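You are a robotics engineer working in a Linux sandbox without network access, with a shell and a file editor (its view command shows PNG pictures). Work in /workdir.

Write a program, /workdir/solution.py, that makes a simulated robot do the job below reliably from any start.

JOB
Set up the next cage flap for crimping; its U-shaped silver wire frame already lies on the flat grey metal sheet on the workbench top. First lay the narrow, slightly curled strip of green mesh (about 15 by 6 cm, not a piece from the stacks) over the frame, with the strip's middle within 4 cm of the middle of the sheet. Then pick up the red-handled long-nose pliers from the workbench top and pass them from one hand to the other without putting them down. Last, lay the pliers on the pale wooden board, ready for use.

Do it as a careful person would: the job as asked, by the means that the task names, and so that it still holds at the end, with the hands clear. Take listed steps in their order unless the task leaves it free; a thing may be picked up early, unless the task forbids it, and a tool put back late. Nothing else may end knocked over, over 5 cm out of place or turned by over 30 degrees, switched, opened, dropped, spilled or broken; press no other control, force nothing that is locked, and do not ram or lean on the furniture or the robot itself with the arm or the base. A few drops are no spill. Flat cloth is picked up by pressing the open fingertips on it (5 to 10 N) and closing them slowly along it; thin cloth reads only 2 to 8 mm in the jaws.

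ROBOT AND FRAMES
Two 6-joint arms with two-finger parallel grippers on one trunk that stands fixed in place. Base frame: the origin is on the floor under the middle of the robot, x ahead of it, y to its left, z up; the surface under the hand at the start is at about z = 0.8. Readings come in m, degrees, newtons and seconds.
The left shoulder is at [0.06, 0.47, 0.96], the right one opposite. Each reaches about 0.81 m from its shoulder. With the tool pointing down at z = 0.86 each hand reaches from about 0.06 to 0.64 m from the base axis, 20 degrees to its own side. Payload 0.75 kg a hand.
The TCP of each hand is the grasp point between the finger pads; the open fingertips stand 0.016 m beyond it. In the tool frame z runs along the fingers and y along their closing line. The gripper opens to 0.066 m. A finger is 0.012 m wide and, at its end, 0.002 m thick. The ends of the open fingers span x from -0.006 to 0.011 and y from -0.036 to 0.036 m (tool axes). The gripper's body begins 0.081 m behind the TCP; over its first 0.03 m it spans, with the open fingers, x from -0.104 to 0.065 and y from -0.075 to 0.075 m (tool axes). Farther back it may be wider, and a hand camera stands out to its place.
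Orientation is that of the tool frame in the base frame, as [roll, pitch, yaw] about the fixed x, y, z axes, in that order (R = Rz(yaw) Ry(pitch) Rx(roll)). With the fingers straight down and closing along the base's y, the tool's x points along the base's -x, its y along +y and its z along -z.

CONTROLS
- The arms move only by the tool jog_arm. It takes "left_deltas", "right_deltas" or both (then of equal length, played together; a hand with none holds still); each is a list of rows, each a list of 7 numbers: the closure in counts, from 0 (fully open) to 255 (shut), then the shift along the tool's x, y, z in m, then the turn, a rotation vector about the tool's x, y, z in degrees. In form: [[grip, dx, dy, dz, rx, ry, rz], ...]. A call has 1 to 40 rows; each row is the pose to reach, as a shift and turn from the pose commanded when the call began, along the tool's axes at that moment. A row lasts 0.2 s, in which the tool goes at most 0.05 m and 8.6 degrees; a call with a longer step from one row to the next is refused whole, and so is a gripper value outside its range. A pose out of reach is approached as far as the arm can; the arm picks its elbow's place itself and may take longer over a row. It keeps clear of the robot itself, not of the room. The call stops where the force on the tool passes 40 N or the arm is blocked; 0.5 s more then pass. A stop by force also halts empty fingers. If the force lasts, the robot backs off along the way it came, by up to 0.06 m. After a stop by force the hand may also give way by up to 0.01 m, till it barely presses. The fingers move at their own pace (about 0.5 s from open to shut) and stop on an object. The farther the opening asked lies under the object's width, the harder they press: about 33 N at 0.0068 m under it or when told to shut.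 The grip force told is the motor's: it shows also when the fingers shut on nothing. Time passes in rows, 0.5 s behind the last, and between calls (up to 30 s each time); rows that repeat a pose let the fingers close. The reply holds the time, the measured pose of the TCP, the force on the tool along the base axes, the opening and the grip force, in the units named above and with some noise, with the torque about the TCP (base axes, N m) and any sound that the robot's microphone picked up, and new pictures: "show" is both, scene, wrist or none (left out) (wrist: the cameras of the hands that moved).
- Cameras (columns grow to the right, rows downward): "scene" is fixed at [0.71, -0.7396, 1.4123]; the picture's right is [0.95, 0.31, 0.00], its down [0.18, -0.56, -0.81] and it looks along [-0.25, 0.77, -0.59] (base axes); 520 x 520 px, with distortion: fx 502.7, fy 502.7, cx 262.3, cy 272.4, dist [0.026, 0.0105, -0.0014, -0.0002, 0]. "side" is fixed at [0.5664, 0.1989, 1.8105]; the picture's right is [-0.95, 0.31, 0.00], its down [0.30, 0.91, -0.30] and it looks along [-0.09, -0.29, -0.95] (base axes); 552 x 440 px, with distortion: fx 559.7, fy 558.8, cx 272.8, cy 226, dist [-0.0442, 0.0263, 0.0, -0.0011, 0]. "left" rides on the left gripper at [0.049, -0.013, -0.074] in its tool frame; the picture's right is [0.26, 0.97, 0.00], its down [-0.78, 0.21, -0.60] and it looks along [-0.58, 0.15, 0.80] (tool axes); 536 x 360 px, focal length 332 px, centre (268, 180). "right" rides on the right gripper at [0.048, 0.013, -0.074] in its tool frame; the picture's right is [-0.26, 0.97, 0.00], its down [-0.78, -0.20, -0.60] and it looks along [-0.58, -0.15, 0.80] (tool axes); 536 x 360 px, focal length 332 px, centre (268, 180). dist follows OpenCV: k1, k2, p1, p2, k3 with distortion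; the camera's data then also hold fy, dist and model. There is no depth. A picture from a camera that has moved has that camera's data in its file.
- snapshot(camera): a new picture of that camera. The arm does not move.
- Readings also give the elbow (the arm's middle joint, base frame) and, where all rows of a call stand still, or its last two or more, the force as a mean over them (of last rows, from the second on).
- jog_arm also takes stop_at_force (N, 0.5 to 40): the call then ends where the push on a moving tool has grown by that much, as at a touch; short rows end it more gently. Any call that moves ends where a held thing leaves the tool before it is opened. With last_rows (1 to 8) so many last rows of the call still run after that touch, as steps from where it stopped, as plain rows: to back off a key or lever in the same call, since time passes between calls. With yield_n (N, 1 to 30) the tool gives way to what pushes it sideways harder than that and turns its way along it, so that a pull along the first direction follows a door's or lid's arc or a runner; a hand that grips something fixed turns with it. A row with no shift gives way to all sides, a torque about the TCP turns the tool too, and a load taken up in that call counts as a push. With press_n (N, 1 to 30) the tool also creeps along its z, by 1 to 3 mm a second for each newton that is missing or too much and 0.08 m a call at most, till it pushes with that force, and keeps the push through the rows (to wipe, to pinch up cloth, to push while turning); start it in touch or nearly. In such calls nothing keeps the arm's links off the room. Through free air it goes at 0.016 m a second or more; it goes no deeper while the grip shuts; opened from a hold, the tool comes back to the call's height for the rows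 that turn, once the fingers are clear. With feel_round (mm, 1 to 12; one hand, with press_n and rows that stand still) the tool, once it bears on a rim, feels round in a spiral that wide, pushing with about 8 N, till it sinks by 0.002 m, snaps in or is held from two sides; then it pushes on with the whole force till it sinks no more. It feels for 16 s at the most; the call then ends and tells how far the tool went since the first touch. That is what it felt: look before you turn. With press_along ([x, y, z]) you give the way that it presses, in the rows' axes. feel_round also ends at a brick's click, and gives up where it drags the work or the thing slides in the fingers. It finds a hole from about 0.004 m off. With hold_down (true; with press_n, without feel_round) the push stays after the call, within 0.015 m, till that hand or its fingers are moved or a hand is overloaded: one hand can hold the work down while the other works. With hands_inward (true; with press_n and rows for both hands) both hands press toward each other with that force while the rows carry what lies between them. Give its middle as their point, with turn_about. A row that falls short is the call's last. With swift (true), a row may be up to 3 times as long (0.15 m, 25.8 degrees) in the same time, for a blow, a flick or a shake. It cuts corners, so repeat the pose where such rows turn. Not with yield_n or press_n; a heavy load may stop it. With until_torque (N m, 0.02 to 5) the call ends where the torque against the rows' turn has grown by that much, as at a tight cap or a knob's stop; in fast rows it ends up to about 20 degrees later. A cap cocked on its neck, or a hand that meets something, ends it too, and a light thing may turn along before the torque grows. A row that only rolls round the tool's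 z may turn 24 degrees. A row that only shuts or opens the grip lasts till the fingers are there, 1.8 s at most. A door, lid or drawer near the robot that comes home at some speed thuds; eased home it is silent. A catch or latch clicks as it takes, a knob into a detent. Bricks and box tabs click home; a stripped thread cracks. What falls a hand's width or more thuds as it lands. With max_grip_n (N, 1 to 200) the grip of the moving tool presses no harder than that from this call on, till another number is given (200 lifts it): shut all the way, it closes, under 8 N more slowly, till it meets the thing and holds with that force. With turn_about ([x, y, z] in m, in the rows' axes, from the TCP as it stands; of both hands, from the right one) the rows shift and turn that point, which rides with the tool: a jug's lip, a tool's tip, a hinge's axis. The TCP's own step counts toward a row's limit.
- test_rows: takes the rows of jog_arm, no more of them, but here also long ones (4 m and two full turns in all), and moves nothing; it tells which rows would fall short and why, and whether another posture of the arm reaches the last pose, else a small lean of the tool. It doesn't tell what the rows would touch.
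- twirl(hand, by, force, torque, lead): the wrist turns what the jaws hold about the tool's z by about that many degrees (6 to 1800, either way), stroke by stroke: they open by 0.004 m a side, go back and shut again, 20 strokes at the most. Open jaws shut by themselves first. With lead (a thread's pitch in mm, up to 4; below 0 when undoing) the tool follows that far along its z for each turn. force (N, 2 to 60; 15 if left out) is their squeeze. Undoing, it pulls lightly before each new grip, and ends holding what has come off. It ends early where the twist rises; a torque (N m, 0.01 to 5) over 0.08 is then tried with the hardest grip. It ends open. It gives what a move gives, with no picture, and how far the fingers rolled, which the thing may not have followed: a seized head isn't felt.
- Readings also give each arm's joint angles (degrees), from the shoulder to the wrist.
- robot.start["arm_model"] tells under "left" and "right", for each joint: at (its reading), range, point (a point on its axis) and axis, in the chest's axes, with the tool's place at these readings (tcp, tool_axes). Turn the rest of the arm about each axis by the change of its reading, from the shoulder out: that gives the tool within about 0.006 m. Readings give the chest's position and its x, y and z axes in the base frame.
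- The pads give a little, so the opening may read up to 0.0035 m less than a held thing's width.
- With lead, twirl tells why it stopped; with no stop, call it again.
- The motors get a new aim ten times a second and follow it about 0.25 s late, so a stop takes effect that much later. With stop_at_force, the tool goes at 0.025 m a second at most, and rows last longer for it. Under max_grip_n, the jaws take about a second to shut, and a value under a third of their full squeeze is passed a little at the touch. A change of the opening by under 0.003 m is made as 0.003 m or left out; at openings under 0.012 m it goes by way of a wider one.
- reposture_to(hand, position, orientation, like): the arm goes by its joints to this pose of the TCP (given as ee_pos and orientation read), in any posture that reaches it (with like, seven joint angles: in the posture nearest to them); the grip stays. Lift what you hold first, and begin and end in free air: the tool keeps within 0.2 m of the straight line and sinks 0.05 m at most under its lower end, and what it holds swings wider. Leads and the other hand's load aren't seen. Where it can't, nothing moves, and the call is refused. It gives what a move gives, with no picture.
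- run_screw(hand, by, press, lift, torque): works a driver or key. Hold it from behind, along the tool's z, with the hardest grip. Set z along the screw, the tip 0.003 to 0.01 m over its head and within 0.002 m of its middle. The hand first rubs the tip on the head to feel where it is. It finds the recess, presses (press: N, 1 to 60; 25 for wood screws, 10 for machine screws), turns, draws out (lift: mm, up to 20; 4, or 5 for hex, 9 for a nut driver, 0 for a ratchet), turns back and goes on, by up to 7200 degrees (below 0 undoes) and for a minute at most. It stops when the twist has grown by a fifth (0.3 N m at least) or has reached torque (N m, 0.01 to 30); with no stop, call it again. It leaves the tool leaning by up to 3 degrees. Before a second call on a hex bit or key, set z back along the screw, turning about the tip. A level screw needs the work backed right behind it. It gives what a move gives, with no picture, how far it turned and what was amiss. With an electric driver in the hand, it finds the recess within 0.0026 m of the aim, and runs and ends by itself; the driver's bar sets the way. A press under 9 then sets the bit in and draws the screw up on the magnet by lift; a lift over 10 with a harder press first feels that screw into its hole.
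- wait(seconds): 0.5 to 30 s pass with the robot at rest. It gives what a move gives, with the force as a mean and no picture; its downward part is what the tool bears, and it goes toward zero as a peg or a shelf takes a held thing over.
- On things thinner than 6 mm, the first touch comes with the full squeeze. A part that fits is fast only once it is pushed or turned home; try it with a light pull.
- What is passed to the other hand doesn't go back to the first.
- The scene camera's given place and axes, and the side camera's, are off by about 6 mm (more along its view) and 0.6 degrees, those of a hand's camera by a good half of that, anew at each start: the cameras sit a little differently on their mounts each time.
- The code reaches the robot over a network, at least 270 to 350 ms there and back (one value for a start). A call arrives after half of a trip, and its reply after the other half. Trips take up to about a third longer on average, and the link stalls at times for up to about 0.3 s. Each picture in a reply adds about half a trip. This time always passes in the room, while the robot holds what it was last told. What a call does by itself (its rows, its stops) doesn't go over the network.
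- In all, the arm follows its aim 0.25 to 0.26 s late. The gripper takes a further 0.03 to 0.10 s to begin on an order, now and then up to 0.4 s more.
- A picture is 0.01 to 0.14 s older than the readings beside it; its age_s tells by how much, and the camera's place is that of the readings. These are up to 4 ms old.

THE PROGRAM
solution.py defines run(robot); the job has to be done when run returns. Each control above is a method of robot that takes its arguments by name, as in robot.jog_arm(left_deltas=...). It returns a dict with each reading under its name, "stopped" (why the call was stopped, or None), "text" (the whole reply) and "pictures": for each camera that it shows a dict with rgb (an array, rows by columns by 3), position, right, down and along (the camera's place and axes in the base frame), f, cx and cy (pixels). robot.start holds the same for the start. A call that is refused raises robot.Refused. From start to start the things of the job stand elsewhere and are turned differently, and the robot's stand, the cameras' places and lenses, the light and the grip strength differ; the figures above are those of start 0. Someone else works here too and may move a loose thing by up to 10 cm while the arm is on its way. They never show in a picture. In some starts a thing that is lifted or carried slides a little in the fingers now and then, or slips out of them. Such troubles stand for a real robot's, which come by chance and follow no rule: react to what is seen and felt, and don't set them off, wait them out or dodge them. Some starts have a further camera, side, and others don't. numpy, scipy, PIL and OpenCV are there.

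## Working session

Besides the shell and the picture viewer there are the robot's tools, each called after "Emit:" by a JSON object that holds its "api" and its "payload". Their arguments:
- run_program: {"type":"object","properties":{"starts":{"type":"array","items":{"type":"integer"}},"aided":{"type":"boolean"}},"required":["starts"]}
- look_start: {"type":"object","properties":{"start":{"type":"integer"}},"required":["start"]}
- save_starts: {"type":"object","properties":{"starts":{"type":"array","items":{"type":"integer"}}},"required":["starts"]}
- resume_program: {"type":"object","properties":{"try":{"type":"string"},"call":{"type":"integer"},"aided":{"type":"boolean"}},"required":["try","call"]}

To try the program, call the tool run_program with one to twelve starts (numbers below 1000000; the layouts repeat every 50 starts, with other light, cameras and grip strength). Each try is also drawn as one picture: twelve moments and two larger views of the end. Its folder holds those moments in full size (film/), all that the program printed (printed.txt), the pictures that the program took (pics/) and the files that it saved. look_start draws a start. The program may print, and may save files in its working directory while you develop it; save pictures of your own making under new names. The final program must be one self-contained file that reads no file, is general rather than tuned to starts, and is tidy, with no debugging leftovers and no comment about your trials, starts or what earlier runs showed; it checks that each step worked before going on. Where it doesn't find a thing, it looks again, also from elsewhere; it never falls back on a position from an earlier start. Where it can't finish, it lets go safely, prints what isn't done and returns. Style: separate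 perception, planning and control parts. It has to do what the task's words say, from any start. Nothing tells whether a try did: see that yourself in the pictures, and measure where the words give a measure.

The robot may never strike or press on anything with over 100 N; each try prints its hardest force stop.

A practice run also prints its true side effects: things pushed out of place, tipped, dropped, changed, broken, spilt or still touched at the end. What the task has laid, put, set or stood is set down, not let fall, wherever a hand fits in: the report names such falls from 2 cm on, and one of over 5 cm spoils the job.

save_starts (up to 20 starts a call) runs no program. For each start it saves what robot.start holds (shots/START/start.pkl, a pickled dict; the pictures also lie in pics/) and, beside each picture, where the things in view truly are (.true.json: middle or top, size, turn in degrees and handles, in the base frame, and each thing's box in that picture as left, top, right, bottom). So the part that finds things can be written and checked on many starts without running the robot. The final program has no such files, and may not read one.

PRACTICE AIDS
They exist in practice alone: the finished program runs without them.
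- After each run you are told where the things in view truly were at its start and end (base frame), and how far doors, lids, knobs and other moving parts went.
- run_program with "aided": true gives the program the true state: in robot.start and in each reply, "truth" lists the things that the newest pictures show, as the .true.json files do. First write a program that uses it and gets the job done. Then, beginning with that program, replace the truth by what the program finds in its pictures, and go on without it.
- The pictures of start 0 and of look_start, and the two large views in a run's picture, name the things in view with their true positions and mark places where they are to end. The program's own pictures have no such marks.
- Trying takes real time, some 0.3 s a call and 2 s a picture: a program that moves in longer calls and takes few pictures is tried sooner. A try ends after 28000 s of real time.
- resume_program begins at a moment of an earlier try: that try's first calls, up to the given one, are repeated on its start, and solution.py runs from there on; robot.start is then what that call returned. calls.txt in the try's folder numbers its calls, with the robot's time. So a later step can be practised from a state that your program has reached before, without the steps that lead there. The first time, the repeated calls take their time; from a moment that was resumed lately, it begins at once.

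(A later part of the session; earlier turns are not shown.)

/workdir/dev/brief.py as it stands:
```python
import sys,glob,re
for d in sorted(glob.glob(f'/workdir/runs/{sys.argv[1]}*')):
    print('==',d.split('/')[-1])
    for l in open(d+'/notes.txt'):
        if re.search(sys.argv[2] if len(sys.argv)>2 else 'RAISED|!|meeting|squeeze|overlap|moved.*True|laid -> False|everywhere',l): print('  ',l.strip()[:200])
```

Emit:
{"api": "run_program", "payload": {"starts": [7,8,10,15,20,21,22,23,24,25]}}

```text
start 7: the program ran to its end; ended at 237 s after 112 calls; force stops 0; side effects: none; picture: runs/055_start7/film.png
truly, at the start (base frame, m): curled fifteen by six centimetre mesh panel middle [0.337, 0.01, 0.806], turned 7.0 degrees; zinc sheet middle [0.46, -0.18, 0.801], turned -90.0 degrees; long-nose pliers middle [0.658, 0.063, 0.807], turned 99.0 degrees; cage base board middle [0.396, 0.228, 0.807], turned 78.0 degrees; wire frame middle [0.501, -0.159, 0.803], turned -90.0 degrees; long-nose pliers handle middle [0.638, 0.038, 0.807], turned to 0.0 degrees (shut 0.0, open 30.0); water bottle middle [0.639, -0.381, 0.899], turned -70.0 degrees
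truly, at the end (base frame, m): curled fifteen by six centimetre mesh panel middle [0.447, -0.171, 0.81], turned 0.0 degrees; zinc sheet middle [0.46, -0.18, 0.801], turned -90.0 degrees; long-nose pliers middle [0.402, 0.208, 0.822], turned 62.0 degrees; cage base board middle [0.397, 0.228, 0.807], turned 78.0 degrees; long-nose pliers handle middle [0.372, 0.201, 0.822], turned to 0.5 degrees (shut 0.0, open 30.0); wire frame middle [0.501, -0.159, 0.803], turned -90.0 degrees; water bottle middle [0.639, -0.381, 0.899], turned -70.0 degrees
truly, parts that move: long-nose pliers handle turns from 0 (shut) to 30 (open) degrees: 0 at the start, 0 to 0.5 on the way, 0.5 at the end; row of wire ends turns from 0 (shut) to 100 (open) degrees: -0 at the start, -0 to -0 on the way, -0 at the end; row of wire tips turns from 0 (shut) to 120 (open) degrees: -0 at the start, -0 to -0 on the way, -0 at the end; row of wire tips turns from 0 (shut) to 120 (open) degrees: -0 at the start, -0 to -0 on the way, -0 at the end; row of wire ends turns from 0 (shut) to 100 (open) degrees: 0 at the start, 0 to 0 on the way, 0 at the end; row of wire tips turns from 0 (shut) to 120 (open) degrees: -0 at the start, -0 to -0 on the way, -0 at the end; row of wire ends turns from 0 (shut) to 100 (open) degrees: -0 at the start, -0 to -0 on the way, -0 at the end; row of wire tips turns from 0 (shut) to 120 (open) degrees: -0 at the start, -0 to -0 on the way, -0 at the end
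Done: the strip lies over the frame, and the pliers changed hands and lie on the board.

start 8: the program ran to its end; ended at 265 s after 114 calls; force stops 0; side effects: none; picture: runs/055_start8/film.png
truly, at the start (base frame, m): curled fifteen by six centimetre mesh panel middle [0.292, -0.018, 0.807], turned 171.0 degrees; zinc sheet middle [0.41, -0.18, 0.801], turned -90.0 degrees; long-nose pliers middle [0.718, 0.076, 0.807], turned -177.0 degrees; cage base board middle [0.38, 0.2, 0.807], turned 0.0 degrees; wire frame middle [0.451, -0.159, 0.803], turned -90.0 degrees; bottle cap middle [0.589, -0.381, 0.995], turned -70.0 degrees; water bottle middle [0.589, -0.381, 0.899], turned -70.0 degrees; finished mesh flap middle [0.598, 0.344, 0.822], turned 138.0 degrees; finished mesh flap middle [0.597, 0.352, 0.829], turned 138.0 degrees; finished mesh flap middle [0.601, 0.346, 0.825], turned 137.0 degrees; finished mesh flap middle [0.602, 0.354, 0.836], turned 139.0 degrees; finished mesh flap middle [0.597, 0.356, 0.832], turned 134.0 degrees; finished mesh flap middle [0.594, 0.343, 0.812], turned 136.0 degrees; finished mesh flap middle [0.59, 0.349, 0.815], turned 135.0 degrees; finished mesh flap middle [0.592, 0.345, 0.808], turned 137.0 degrees; finished mesh flap middle [0.591, 0.361, 0.819], turned 131.0 degrees
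truly, at the end (base frame, m): curled fifteen by six centimetre mesh panel middle [0.407, -0.168, 0.81], turned 0.0 degrees; zinc sheet middle [0.41, -0.18, 0.801], turned -90.0 degrees; long-nose pliers middle [0.388, 0.191, 0.822], turned 31.0 degrees; cage base board middle [0.38, 0.2, 0.807], turned 0.0 degrees; long-nose pliers handle middle [0.358, 0.201, 0.822], turned to 0.2 degrees (shut 0.0, open 30.0); bottle cap middle [0.589, -0.381, 0.995], turned -70.0 degrees; wire frame middle [0.451, -0.159, 0.803], turned -90.0 degrees; water bottle middle [0.589, -0.381, 0.899], turned -70.0 degrees
truly, parts that move: long-nose pliers handle turns from 0 (shut) to 30 (open) degrees: 0 at the start, 0 to 0.4 on the way, 0.2 at the end; row of wire ends turns from 0 (shut) to 100 (open) degrees: -0 at the start, -0 to -0 on the way, -0 at the end; row of wire tips turns from 0 (shut) to 120 (open) degrees: -0 at the start, -0 to -0 on the way, -0 at the end; row of wire ends turns from 0 (shut) to 100 (open) degrees: -0 at the start, -0 to -0 on the way, -0 at the end; row of wire tips turns from 0 (shut) to 120 (open) degrees: -0 at the start, -0 to -0 on the way, -0 at the end; row of wire tips turns from 0 (shut) to 120 (open) degrees: -0 at the start, -0 to -0 on the way, -0 at the end; row of wire ends turns from 0 (shut) to 100 (open) degrees: -0 at the start, -0 to -0 on the way, -0 at the end; row of wire ends turns from 0 (shut) to 100 (open) degrees: 0 at the start, 0 to 0 on the way, 0 at the end
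Done: the strip lies over the frame, and the pliers changed hands and lie on the board.

start 10: the program ran to its end; ended at 210 s after 104 calls; force stops 0; side effects: none; picture: runs/055_start10/film.png
truly, at the start (base frame, m): curled fifteen by six centimetre mesh panel middle [0.31, -0.038, 0.807], turned 178.0 degrees; zinc sheet middle [0.41, -0.23, 0.801], turned -90.0 degrees; long-nose pliers middle [0.629, 0.003, 0.807], turned 8.0 degrees; cage base board middle [0.335, 0.17, 0.807], turned -74.0 degrees; wire frame middle [0.451, -0.209, 0.803], turned -90.0 degrees; long-nose pliers handle middle [0.605, 0.023, 0.807], turned to 0.0 degrees (shut 0.0, open 30.0); bottle cap middle [0.589, -0.431, 0.995], turned -70.0 degrees; water bottle middle [0.589, -0.431, 0.899], turned -70.0 degrees; finished mesh flap middle [0.598, 0.294, 0.822], turned 138.0 degrees; finished mesh flap middle [0.597, 0.302, 0.829], turned 138.0 degrees; finished mesh flap middle [0.601, 0.296, 0.825], turned 137.0 degrees; finished mesh flap middle [0.594, 0.293, 0.812], turned 136.0 degrees; finished mesh flap middle [0.59, 0.299, 0.815], turned 135.0 degrees; finished mesh flap middle [0.597, 0.306, 0.832], turned 134.0 degrees; finished mesh flap middle [0.602, 0.304, 0.836], turned 139.0 degrees; finished mesh flap middle [0.592, 0.295, 0.808], turned 137.0 degrees
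truly, at the end (base frame, m): curled fifteen by six centimetre mesh panel middle [0.401, -0.219, 0.81], turned -180.0 degrees; zinc sheet middle [0.41, -0.23, 0.801], turned -90.0 degrees; long-nose pliers middle [0.343, 0.168, 0.822], turned 93.0 degrees; cage base board middle [0.335, 0.17, 0.807], turned -74.0 degrees; wire frame middle [0.451, -0.209, 0.803], turned -90.0 degrees; long-nose pliers handle middle [0.32, 0.146, 0.822], turned to 0.6 degrees (shut 0.0, open 30.0); bottle cap middle [0.589, -0.431, 0.995], turned -70.0 degrees; water bottle middle [0.589, -0.431, 0.899], turned -70.0 degrees
truly, parts that move: long-nose pliers handle turns from 0 (shut) to 30 (open) degrees: 0 at the start, 0 to 0.7 on the way, 0.6 at the end; row of wire tips turns from 0 (shut) to 120 (open) degrees: -0 at the start, -0 to -0 on the way, -0 at the end; row of wire ends turns from 0 (shut) to 100 (open) degrees: 0 at the start, 0 to 0 on the way, 0 at the end; row of wire tips turns from 0 (shut) to 120 (open) degrees: -0 at the start, -0 to -0 on the way, -0 at the end; row of wire tips turns from 0 (shut) to 120 (open) degrees: -0 at the start, -0 to -0 on the way, -0 at the end
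Done: the strip lies over the frame, and the pliers changed hands and lie on the board.

start 15: the program ran to its end; ended at 265 s after 116 calls; force stops 0; side effects: none; picture: runs/055_start15/film.png
truly, at the start (base frame, m): curled fifteen by six centimetre mesh panel middle [0.418, -0.023, 0.807], turned 3.0 degrees; zinc sheet middle [0.41, -0.23, 0.801], turned -90.0 degrees; long-nose pliers middle [0.656, -0.044, 0.807], turned 177.0 degrees; cage base board middle [0.38, 0.15, 0.807], turned 0.0 degrees; wire frame middle [0.451, -0.209, 0.803], turned -90.0 degrees; bottle cap middle [0.589, -0.431, 0.995], turned -70.0 degrees; water bottle middle [0.589, -0.431, 0.899], turned -70.0 degrees; long-nose pliers handle middle [0.676, -0.069, 0.807], turned to 0.0 degrees (shut 0.0, open 30.0); finished mesh flap middle [0.598, 0.294, 0.822], turned 138.0 degrees; finished mesh flap middle [0.597, 0.302, 0.829], turned 138.0 degrees; finished mesh flap middle [0.601, 0.296, 0.825], turned 137.0 degrees; finished mesh flap middle [0.594, 0.293, 0.812], turned 136.0 degrees; finished mesh flap middle [0.602, 0.304, 0.836], turned 139.0 degrees; finished mesh flap middle [0.597, 0.306, 0.832], turned 134.0 degrees; finished mesh flap middle [0.59, 0.299, 0.815], turned 135.0 degrees; finished mesh flap middle [0.592, 0.295, 0.808], turned 137.0 degrees
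truly, at the end (base frame, m): curled fifteen by six centimetre mesh panel middle [0.402, -0.218, 0.81], turned -180.0 degrees; zinc sheet middle [0.41, -0.23, 0.801], turned -90.0 degrees; long-nose pliers middle [0.38, 0.139, 0.822], turned -1.0 degrees; cage base board middle [0.38, 0.149, 0.807], turned 0.0 degrees; wire frame middle [0.451, -0.209, 0.803], turned -90.0 degrees; bottle cap middle [0.589, -0.431, 0.995], turned -70.0 degrees; long-nose pliers handle middle [0.36, 0.163, 0.822], turned to 0.4 degrees (shut 0.0, open 30.0); water bottle middle [0.589, -0.431, 0.899], turned -70.0 degrees
truly, parts that move: long-nose pliers handle turns from 0 (shut) to 30 (open) degrees: 0 at the start, 0 to 0.5 on the way, 0.4 at the end; row of wire tips turns from 0 (shut) to 120 (open) degrees: -0 at the start, -0 to -0 on the way, -0 at the end; row of wire tips turns from 0 (shut) to 120 (open) degrees: -0 at the start, -0 to -0 on the way, -0 at the end; row of wire tips turns from 0 (shut) to 120 (open) degrees: -0 at the start, -0 to -0 on the way, -0 at the end; row of wire tips turns from 0 (shut) to 120 (open) degrees: -0 at the start, -0 to -0 on the way, -0 at the end; row of wire tips turns from 0 (shut) to 120 (open) degrees: -0 at the start, -0 to -0 on the way, -0 at the end; row of wire tips turns from 0 (shut) to 120 (open) degrees: -0 at the start, -0 to -0 on the way, -0 at the end; row of wire tips turns from 0 (shut) to 120 (open) degrees: -0 at the start, -0 to -0 on the way, -0 at the end
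Done: the strip lies over the frame, and the pliers changed hands and lie on the board.

start 20: the program ran to its end; ended at 227 s after 100 calls; force stops 0; side effects: none; picture: runs/055_start20/film.png
truly, at the start (base frame, m): curled fifteen by six centimetre mesh panel middle [0.355, 0.005, 0.807], turned 96.0 degrees; zinc sheet middle [0.41, -0.18, 0.801], turned -90.0 degrees; long-nose pliers middle [0.637, -0.041, 0.807], turned 9.0 degrees; cage base board middle [0.38, 0.2, 0.807], turned 0.0 degrees; wire frame middle [0.451, -0.159, 0.803], turned -90.0 degrees; bottle cap middle [0.589, -0.381, 0.995], turned -70.0 degrees; long-nose pliers handle middle [0.612, -0.021, 0.807], turned to 0.0 degrees (shut 0.0, open 30.0); water bottle middle [0.589, -0.381, 0.899], turned -70.0 degrees; finished mesh flap middle [0.598, 0.344, 0.822], turned 138.0 degrees; finished mesh flap middle [0.597, 0.352, 0.829], turned 138.0 degrees; finished mesh flap middle [0.601, 0.346, 0.825], turned 137.0 degrees; finished mesh flap middle [0.602, 0.354, 0.836], turned 139.0 degrees; finished mesh flap middle [0.594, 0.343, 0.812], turned 136.0 degrees; finished mesh flap middle [0.597, 0.356, 0.832], turned 134.0 degrees; finished mesh flap middle [0.59, 0.349, 0.815], turned 135.0 degrees; finished mesh flap middle [0.592, 0.345, 0.808], turned 137.0 degrees
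truly, at the end (base frame, m): curled fifteen by six centimetre mesh panel middle [0.397, -0.17, 0.81], turned -1.0 degrees; zinc sheet middle [0.41, -0.18, 0.801], turned -90.0 degrees; long-nose pliers middle [0.382, 0.206, 0.822], turned 179.0 degrees; cage base board middle [0.38, 0.2, 0.807], turned 0.0 degrees; bottle cap middle [0.589, -0.381, 0.995], turned -70.0 degrees; wire frame middle [0.451, -0.159, 0.803], turned -90.0 degrees; long-nose pliers handle middle [0.402, 0.182, 0.822], turned to 0.0 degrees (shut 0.0, open 30.0); water bottle middle [0.589, -0.381, 0.899], turned -70.0 degrees
truly, parts that move: long-nose pliers handle turns from 0 (shut) to 30 (open) degrees: 0 at the start, 0 to 1 on the way, 0 at the end; row of wire ends turns from 0 (shut) to 100 (open) degrees: -0 at the start, -0 to -0 on the way, -0 at the end; row of wire tips turns from 0 (shut) to 120 (open) degrees: -0 at the start, -0 to -0 on the way, -0 at the end; row of wire tips turns from 0 (shut) to 120 (open) degrees: -0 at the start, -0 to -0 on the way, -0 at the end; row of wire tips turns from 0 (shut) to 120 (open) degrees: -0 at the start, -0 to -0 on the way, -0 at the end; row of wire tips turns from 0 (shut) to 120 (open) degrees: -0 at the start, -0 to -0 on the way, -0 at the end; row of wire tips turns from 0 (shut) to 120 (open) degrees: -0 at the start, -0 to -0 on the way, -0 at the end; row of wire tips turns from 0 (shut) to 120 (open) degrees: -0 at the start, -0 to -0 on the way, -0 at the end
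Done: the strip lies over the frame, and the pliers changed hands and lie on the board.

start 21: the program ran to its end; ended at 215 s after 101 calls; force stops 0; side effects: none; picture: runs/055_start21/film.png
truly, at the start (base frame, m): curled fifteen by six centimetre mesh panel middle [0.37, 0.043, 0.807], turned 94.0 degrees; zinc sheet middle [0.41, -0.18, 0.801], turned -90.0 degrees; long-nose pliers middle [0.537, -0.015, 0.807], turned 25.0 degrees; cage base board middle [0.38, 0.2, 0.807], turned 0.0 degrees; wire frame middle [0.451, -0.159, 0.803], turned -90.0 degrees; long-nose pliers handle middle [0.508, -0.002, 0.807], turned to 0.0 degrees (shut 0.0, open 30.0); finished mesh flap middle [0.596, 0.352, 0.829], turned 138.0 degrees; finished mesh flap middle [0.597, 0.344, 0.822], turned 138.0 degrees; finished mesh flap middle [0.602, 0.354, 0.836], turned 139.0 degrees; finished mesh flap middle [0.601, 0.346, 0.825], turned 137.0 degrees; finished mesh flap middle [0.597, 0.356, 0.832], turned 134.0 degrees; finished mesh flap middle [0.59, 0.35, 0.815], turned 135.0 degrees; finished mesh flap middle [0.594, 0.344, 0.812], turned 136.0 degrees; finished mesh flap middle [0.592, 0.346, 0.808], turned 137.0 degrees; finished mesh flap middle [0.591, 0.361, 0.819], turned 131.0 degrees; finished mesh flap middle [0.591, 0.348, 0.802], turned 131.0 degrees
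truly, at the end (base frame, m): curled fifteen by six centimetre mesh panel middle [0.394, -0.175, 0.81], turned 1.0 degrees; zinc sheet middle [0.41, -0.18, 0.801], turned -90.0 degrees; long-nose pliers middle [0.386, 0.206, 0.822], turned -179.0 degrees; cage base board middle [0.38, 0.201, 0.807], turned 0.0 degrees; wire frame middle [0.452, -0.159, 0.803], turned -90.0 degrees; long-nose pliers handle middle [0.407, 0.182, 0.822], turned to 0.9 degrees (shut 0.0, open 30.0); water bottle middle [0.589, -0.381, 0.899], turned -70.0 degrees
truly, parts that move: long-nose pliers handle turns from 0 (shut) to 30 (open) degrees: 0 at the start, 0 to 1.1 on the way, 0.9 at the end; row of wire ends turns from 0 (shut) to 100 (open) degrees: -0 at the start, -0 to -0 on the way, -0 at the end; row of wire tips turns from 0 (shut) to 120 (open) degrees: -0 at the start, -0 to -0 on the way, -0 at the end; row of wire tips turns from 0 (shut) to 120 (open) degrees: -0 at the start, -0 to -0 on the way, -0 at the end; row of wire tips turns from 0 (shut) to 120 (open) degrees: -0 at the start, -0 to -0 on the way, -0 at the end
Done: the strip lies over the frame, and the pliers changed hands and lie on the board.

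start 22: the program ran to its end; ended at 273 s after 131 calls; force stops 0; side effects: none; picture: runs/055_start22/film.png
truly, at the start (base frame, m): curled fifteen by six centimetre mesh panel middle [0.427, -0.029, 0.807], turned 106.0 degrees; zinc sheet middle [0.46, -0.23, 0.801], turned -90.0 degrees; long-nose pliers middle [0.729, -0.002, 0.807], turned -139.0 degrees; cage base board middle [0.353, 0.202, 0.807], turned -68.0 degrees; wire frame middle [0.501, -0.209, 0.803], turned -90.0 degrees; bottle cap middle [0.639, -0.431, 0.995], turned -70.0 degrees
truly, at the end (base frame, m): curled fifteen by six centimetre mesh panel middle [0.448, -0.219, 0.81], turned -180.0 degrees; zinc sheet middle [0.46, -0.23, 0.801], turned -90.0 degrees; long-nose pliers middle [0.345, 0.198, 0.822], turned -82.0 degrees; cage base board middle [0.353, 0.202, 0.807], turned -68.0 degrees; long-nose pliers handle middle [0.365, 0.222, 0.822], turned to 0.4 degrees (shut 0.0, open 30.0); wire frame middle [0.501, -0.209, 0.803], turned -90.0 degrees; bottle cap middle [0.639, -0.431, 0.995], turned -70.0 degrees
truly, parts that move: long-nose pliers handle turns from 0 (shut) to 30 (open) degrees: 0 at the start, 0 to 0.4 on the way, 0.4 at the end
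Done: the strip lies over the frame, and the pliers changed hands and lie on the board.

start 23: the program ran to its end; ended at 252 s after 119 calls; force stops 0; side effects: none; picture: runs/055_start23/film.png
truly, at the start (base frame, m): curled fifteen by six centimetre mesh panel middle [0.26, -0.053, 0.807], turned 93.0 degrees; zinc sheet middle [0.41, -0.23, 0.801], turned -90.0 degrees; long-nose pliers middle [0.674, -0.052, 0.807], turned -172.0 degrees; cage base board middle [0.318, 0.159, 0.807], turned 86.0 degrees; wire frame middle [0.451, -0.209, 0.803], turned -90.0 degrees; bottle cap middle [0.589, -0.431, 0.995], turned -70.0 degrees; water bottle middle [0.589, -0.431, 0.899], turned -70.0 degrees
truly, at the end (base frame, m): curled fifteen by six centimetre mesh panel middle [0.399, -0.22, 0.81], turned 0.0 degrees; zinc sheet middle [0.41, -0.23, 0.801], turned -90.0 degrees; long-nose pliers middle [0.31, 0.158, 0.822], turned -92.0 degrees; cage base board middle [0.318, 0.158, 0.807], turned 87.0 degrees; long-nose pliers handle middle [0.334, 0.179, 0.822], turned to 0.0 degrees (shut 0.0, open 30.0); wire frame middle [0.451, -0.209, 0.803], turned -90.0 degrees; bottle cap middle [0.589, -0.431, 0.995], turned -70.0 degrees; water bottle middle [0.589, -0.431, 0.899], turned -70.0 degrees
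truly, parts that move: row of wire tips turns from 0 (shut) to 120 (open) degrees: -0 at the start, -0 to -0 on the way, -0 at the end; row of wire tips turns from 0 (shut) to 120 (open) degrees: -0 at the start, -0 to -0 on the way, -0 at the end; long-nose pliers handle turns from 0 (shut) to 30 (open) degrees: 0 at the start, 0 to 0.5 on the way, 0 at the end; row of wire tips turns from 0 (shut) to 120 (open) degrees: -0 at the start, -0 to -0 on the way, -0 at the end; row of wire tips turns from 0 (shut) to 120 (open) degrees: -0 at the start, -0 to -0 on the way, -0 at the end; row of wire tips turns from 0 (shut) to 120 (open) degrees: -0 at the start, -0 to -0 on the way, -0 at the end; row of wire tips turns from 0 (shut) to 120 (open) degrees: -0 at the start, -0 to -0 on the way, -0 at the end; row of wire tips turns from 0 (shut) to 120 (open) degrees: -0 at the start, -0 to -0 on the way, -0 at the end
Done: the strip lies over the frame, and the pliers changed hands and lie on the board.

start 24: the program ran to its end; ended at 255 s after 118 calls; force stops 0; side effects: none; picture: runs/055_start24/film.png
truly, at the start (base frame, m): curled fifteen by six centimetre mesh panel middle [0.324, -0.07, 0.807], turned -144.0 degrees; zinc sheet middle [0.41, -0.23, 0.801], turned -90.0 degrees; long-nose pliers middle [0.65, -0.002, 0.807], turned -83.0 degrees; cage base board middle [0.347, 0.191, 0.807], turned -97.0 degrees; wire frame middle [0.451, -0.209, 0.803], turned -90.0 degrees; bottle cap middle [0.589, -0.431, 0.995], turned -70.0 degrees; water bottle middle [0.589, -0.431, 0.899], turned -70.0 degrees; long-nose pliers handle middle [0.671, 0.021, 0.807], turned to 0.0 degrees (shut 0.0, open 30.0); finished mesh flap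 middle [0.598, 0.294, 0.822], turned 138.0 degrees; finished mesh flap middle [0.597, 0.302, 0.829], turned 138.0 degrees; finished mesh flap middle [0.601, 0.296, 0.825], turned 137.0 degrees; finished mesh flap middle [0.602, 0.304, 0.836], turned 139.0 degrees; finished mesh flap middle [0.597, 0.306, 0.832], turned 134.0 degrees; finished mesh flap middle [0.594, 0.293, 0.812], turned 136.0 degrees; finished mesh flap middle [0.59, 0.299, 0.815], turned 135.0 degrees; finished mesh flap middle [0.592, 0.295, 0.808], turned 137.0 degrees
truly, at the end (base frame, m): curled fifteen by six centimetre mesh panel middle [0.397, -0.221, 0.81], turned 180.0 degrees; zinc sheet middle [0.41, -0.23, 0.801], turned -90.0 degrees; long-nose pliers middle [0.341, 0.186, 0.822], turned -111.0 degrees; cage base board middle [0.347, 0.191, 0.807], turned -97.0 degrees; wire frame middle [0.451, -0.209, 0.803], turned -90.0 degrees; long-nose pliers handle middle [0.37, 0.197, 0.822], turned to 0.5 degrees (shut 0.0, open 30.0); bottle cap middle [0.589, -0.431, 0.995], turned -70.0 degrees; water bottle middle [0.589, -0.431, 0.899], turned -70.0 degrees
truly, parts that move: long-nose pliers handle turns from 0 (shut) to 30 (open) degrees: 0 at the start, 0 to 0.5 on the way, 0.5 at the end; row of wire tips turns from 0 (shut) to 120 (open) degrees: -0 at the start, -0 to -0 on the way, -0 at the end; row of wire tips turns from 0 (shut) to 120 (open) degrees: -0 at the start, -0 to -0 on the way, -0 at the end; row of wire tips turns from 0 (shut) to 120 (open) degrees: -0 at the start, -0 to -0 on the way, -0 at the end; row of wire tips turns from 0 (shut) to 120 (open) degrees: -0 at the start, -0 to -0 on the way, -0 at the end; row of wire ends turns from 0 (shut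) to 100 (open) degrees: -0 at the start, -0 to -0 on the way, -0 at the end; row of wire ends turns from 0 (shut) to 100 (open) degrees: -0 at the start, -0 to -0 on the way, -0 at the end; row of wire tips turns from 0 (shut) to 120 (open) degrees: -0 at the start, -0 to -0 on the way, -0 at the end
Done: the strip lies over the frame, and the pliers changed hands and lie on the board.

start 25: the program ran to its end; ended at 226 s after 103 calls; force stops 0; side effects: none; picture: runs/055_start25/film.png
truly, at the start (base frame, m): curled fifteen by six centimetre mesh panel middle [0.356, -0.063, 0.807], turned 61.0 degrees; zinc sheet middle [0.41, -0.28, 0.801], turned -90.0 degrees; long-nose pliers middle [0.568, -0.052, 0.807], turned 163.0 degrees; cage base board middle [0.38, 0.1, 0.807], turned 0.0 degrees; bottle cap middle [0.589, -0.481, 0.995], turned -70.0 degrees; water bottle middle [0.589, -0.481, 0.899], turned -70.0 degrees; wire frame middle [0.451, -0.259, 0.803], turned -90.0 degrees; long-nose pliers handle middle [0.581, -0.081, 0.807], turned to 0.0 degrees (shut 0.0, open 30.0); pail lid middle [0.857, -0.297, 0.988], turned -78.0 degrees; paint pail middle [0.857, -0.297, 0.895], turned -78.0 degrees
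truly, at the end (base frame, m): curled fifteen by six centimetre mesh panel middle [0.407, -0.27, 0.81], turned -1.0 degrees; zinc sheet middle [0.41, -0.28, 0.801], turned -90.0 degrees; long-nose pliers middle [0.383, 0.091, 0.822], turned -2.0 degrees; cage base board middle [0.38, 0.099, 0.807], turned 0.0 degrees; wire frame middle [0.451, -0.259, 0.803], turned -90.0 degrees; bottle cap middle [0.589, -0.481, 0.995], turned -70.0 degrees; long-nose pliers handle middle [0.363, 0.115, 0.822], turned to 0.2 degrees (shut 0.0, open 30.0); water bottle middle [0.589, -0.481, 0.899], turned -70.0 degrees
truly, parts that move: long-nose pliers handle turns from 0 (shut) to 30 (open) degrees: 0 at the start, 0 to 0.6 on the way, 0.2 at the end; row of wire ends turns from 0 (shut) to 100 (open) degrees: -0 at the start, -0 to -0 on the way, -0 at the end; row of wire tips turns from 0 (shut) to 120 (open) degrees: -0 at the start, -0 to -0 on the way, -0 at the end; row of wire tips turns from 0 (shut) to 120 (open) degrees: -0 at the start, -0 to -0 on the way, -0 at the end; row of wire tips turns from 0 (shut) to 120 (open) degrees: -0 at the start, -0 to -0 on the way, -0 at the end; row of wire tips turns from 0 (shut) to 120 (open) degrees: -0 at the start, -0 to -0 on the way, -0 at the end; row of wire tips turns from 0 (shut) to 120 (open) degrees: -0 at the start, -0 to -0 on the way, -0 at the end; row of wire ends turns from 0 (shut) to 100 (open) degrees: -0 at the start, -0 to -0 on the way, -0 at the end
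Done: the strip lies over the frame, and the pliers changed hands and lie on the board.
```

```bash
cd /workdir; ls; wc -l src/*.py; cat dev/mk.sh; python3 dev/brief.py 055 | head -150
```

```text
__pycache__
dev
dump.py
m1.png
m2.png
pics
runs
shots
solution.py
src
src_v5
src_v6
start0
   21 src/a_head.py
  173 src/b_geom.py
  247 src/c_calib.py
  317 src/d_see.py
  278 src/e_plan.py
  213 src/f_rig.py
  451 src/g_job.py
 1700 total
#!/bin/bash
# usage: mk.sh [extra.py]  (all parts + logging + optional experiment); mk.sh final
cd /workdir
if [ "$1" = final ]; then cat src/[a-g]_*.py > solution.py; else cat src/[a-g]_*.py dev/log.py $1 > solution.py; fi
python3 -m py_compile solution.py
== 055_start10
   40 squeeze 6 -> None w60.5 z819.0
   66 squeeze 200 -> None w10.6 z817.9
   69 overlap 0.89
   69 meeting [r END t44 k0.0] [l NECK t44 k0.0] -> (0.440,-0.000,0.856 y87 t0)
   82 squeeze 200 -> None w10.2 z864.8
   87 overlap 0.91
== 055_start15
   37 squeeze 6 -> None w58.7 z815.7
   67 squeeze 14 -> None w15.0 z819.3
   80 squeeze 200 -> None w10.3 z818.2
   83 overlap 0.77
   83 meeting [r NECK t44 k0.0] [l END t44 k0.0] -> (0.360,-0.050,0.856 y-94 t0)
   94 squeeze 200 -> None w10.6 z862.2
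   99 overlap 0.95
== 055_start20
   39 squeeze 6 -> None w60.5 z820.5
   65 squeeze 200 -> None w10.6 z818.1
   68 overlap 0.91
   68 meeting [r END t38 k0.0] [l NECK t51 k0.0] -> (0.360,0.050,0.856 y87 t0)
   77 squeeze 200 -> None w10.3 z870.3
   82 overlap 0.80
== 055_start21
   37 squeeze 6 -> None w60.1 z817.8
   63 squeeze 200 -> None w10.4 z818.7
   66 overlap 0.85
   66 meeting [r END t44 k0.0] [l NECK t44 k0.0] -> (0.400,0.050,0.856 y87 t0)
   78 squeeze 200 -> None w10.3 z857.9
   83 overlap 0.91
== 055_start22
   37 squeeze 6 -> None w58.5 z816.1
   66 squeeze 7 -> None w9.0 z819.9
   82 squeeze 14 -> None w15.0 z819.7
   95 squeeze 200 -> None w10.5 z818.0
   98 overlap 0.79
   98 meeting [r NECK t44 k0.0] [l END t44 k0.0] -> (0.360,-0.050,0.856 y-104 t0)
   109 squeeze 200 -> None w10.7 z864.2
   114 overlap 0.78
== 055_start23
   38 squeeze 6 -> None w60.6 z818.5
   72 squeeze 14 -> None w15.0 z819.0
   85 squeeze 200 -> None w10.6 z817.5
   88 overlap 0.88
   88 meeting [r NECK t44 k0.0] [l END t44 k0.0] -> (0.400,-0.050,0.856 y-104 t0)
   98 squeeze 200 -> None w10.9 z864.2
   103 overlap 0.94
== 055_start24
   41 squeeze 6 -> None w60.4 z819.6
   65 squeeze 14 -> None w10.6 z817.0
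   79 squeeze 200 -> None w10.6 z817.1
   82 overlap 0.86
   82 meeting [l END t44 k0.0] [r NECK t51 k0.0] -> (0.360,-0.050,0.856 y-93 t0)
   94 squeeze 200 -> None w10.6 z864.8
   99 overlap 0.64
== 055_start25
   40 squeeze 6 -> None w60.5 z819.8
   67 squeeze 200 -> None w10.3 z816.6
   70 overlap 0.89
   70 meeting [r NECK t44 k0.0] [l END t44 k0.0] -> (0.360,-0.100,0.856 y-104 t0)
   81 squeeze 200 -> None w10.6 z867.5
   86 overlap 0.95
== 055_start7
   37 squeeze 6 -> None w60.6 z817.1
   65 squeeze 14 -> None w14.8 z819.8
   78 squeeze 200 -> None w10.4 z817.9
   81 overlap 0.84
   81 meeting [l NECK t44 k0.0] [r END t44 k0.0] -> (0.480,0.125,0.856 y76 t0)
   91 squeeze 200 -> None w10.7 z869.7
   96 overlap 0.85
== 055_start8
   38 squeeze 6 -> None w60.7 z818.5
   66 squeeze 14 -> None w14.9 z818.4
   79 squeeze 200 -> None w10.4 z816.8
   82 overlap 0.73
   82 meeting [l NECK t44 k0.0] [r END t44 k0.0] -> (0.400,0.050,0.856 y76 t0)
   92 squeeze 200 -> None w10.6 z869.6
   97 overlap 0.80
```

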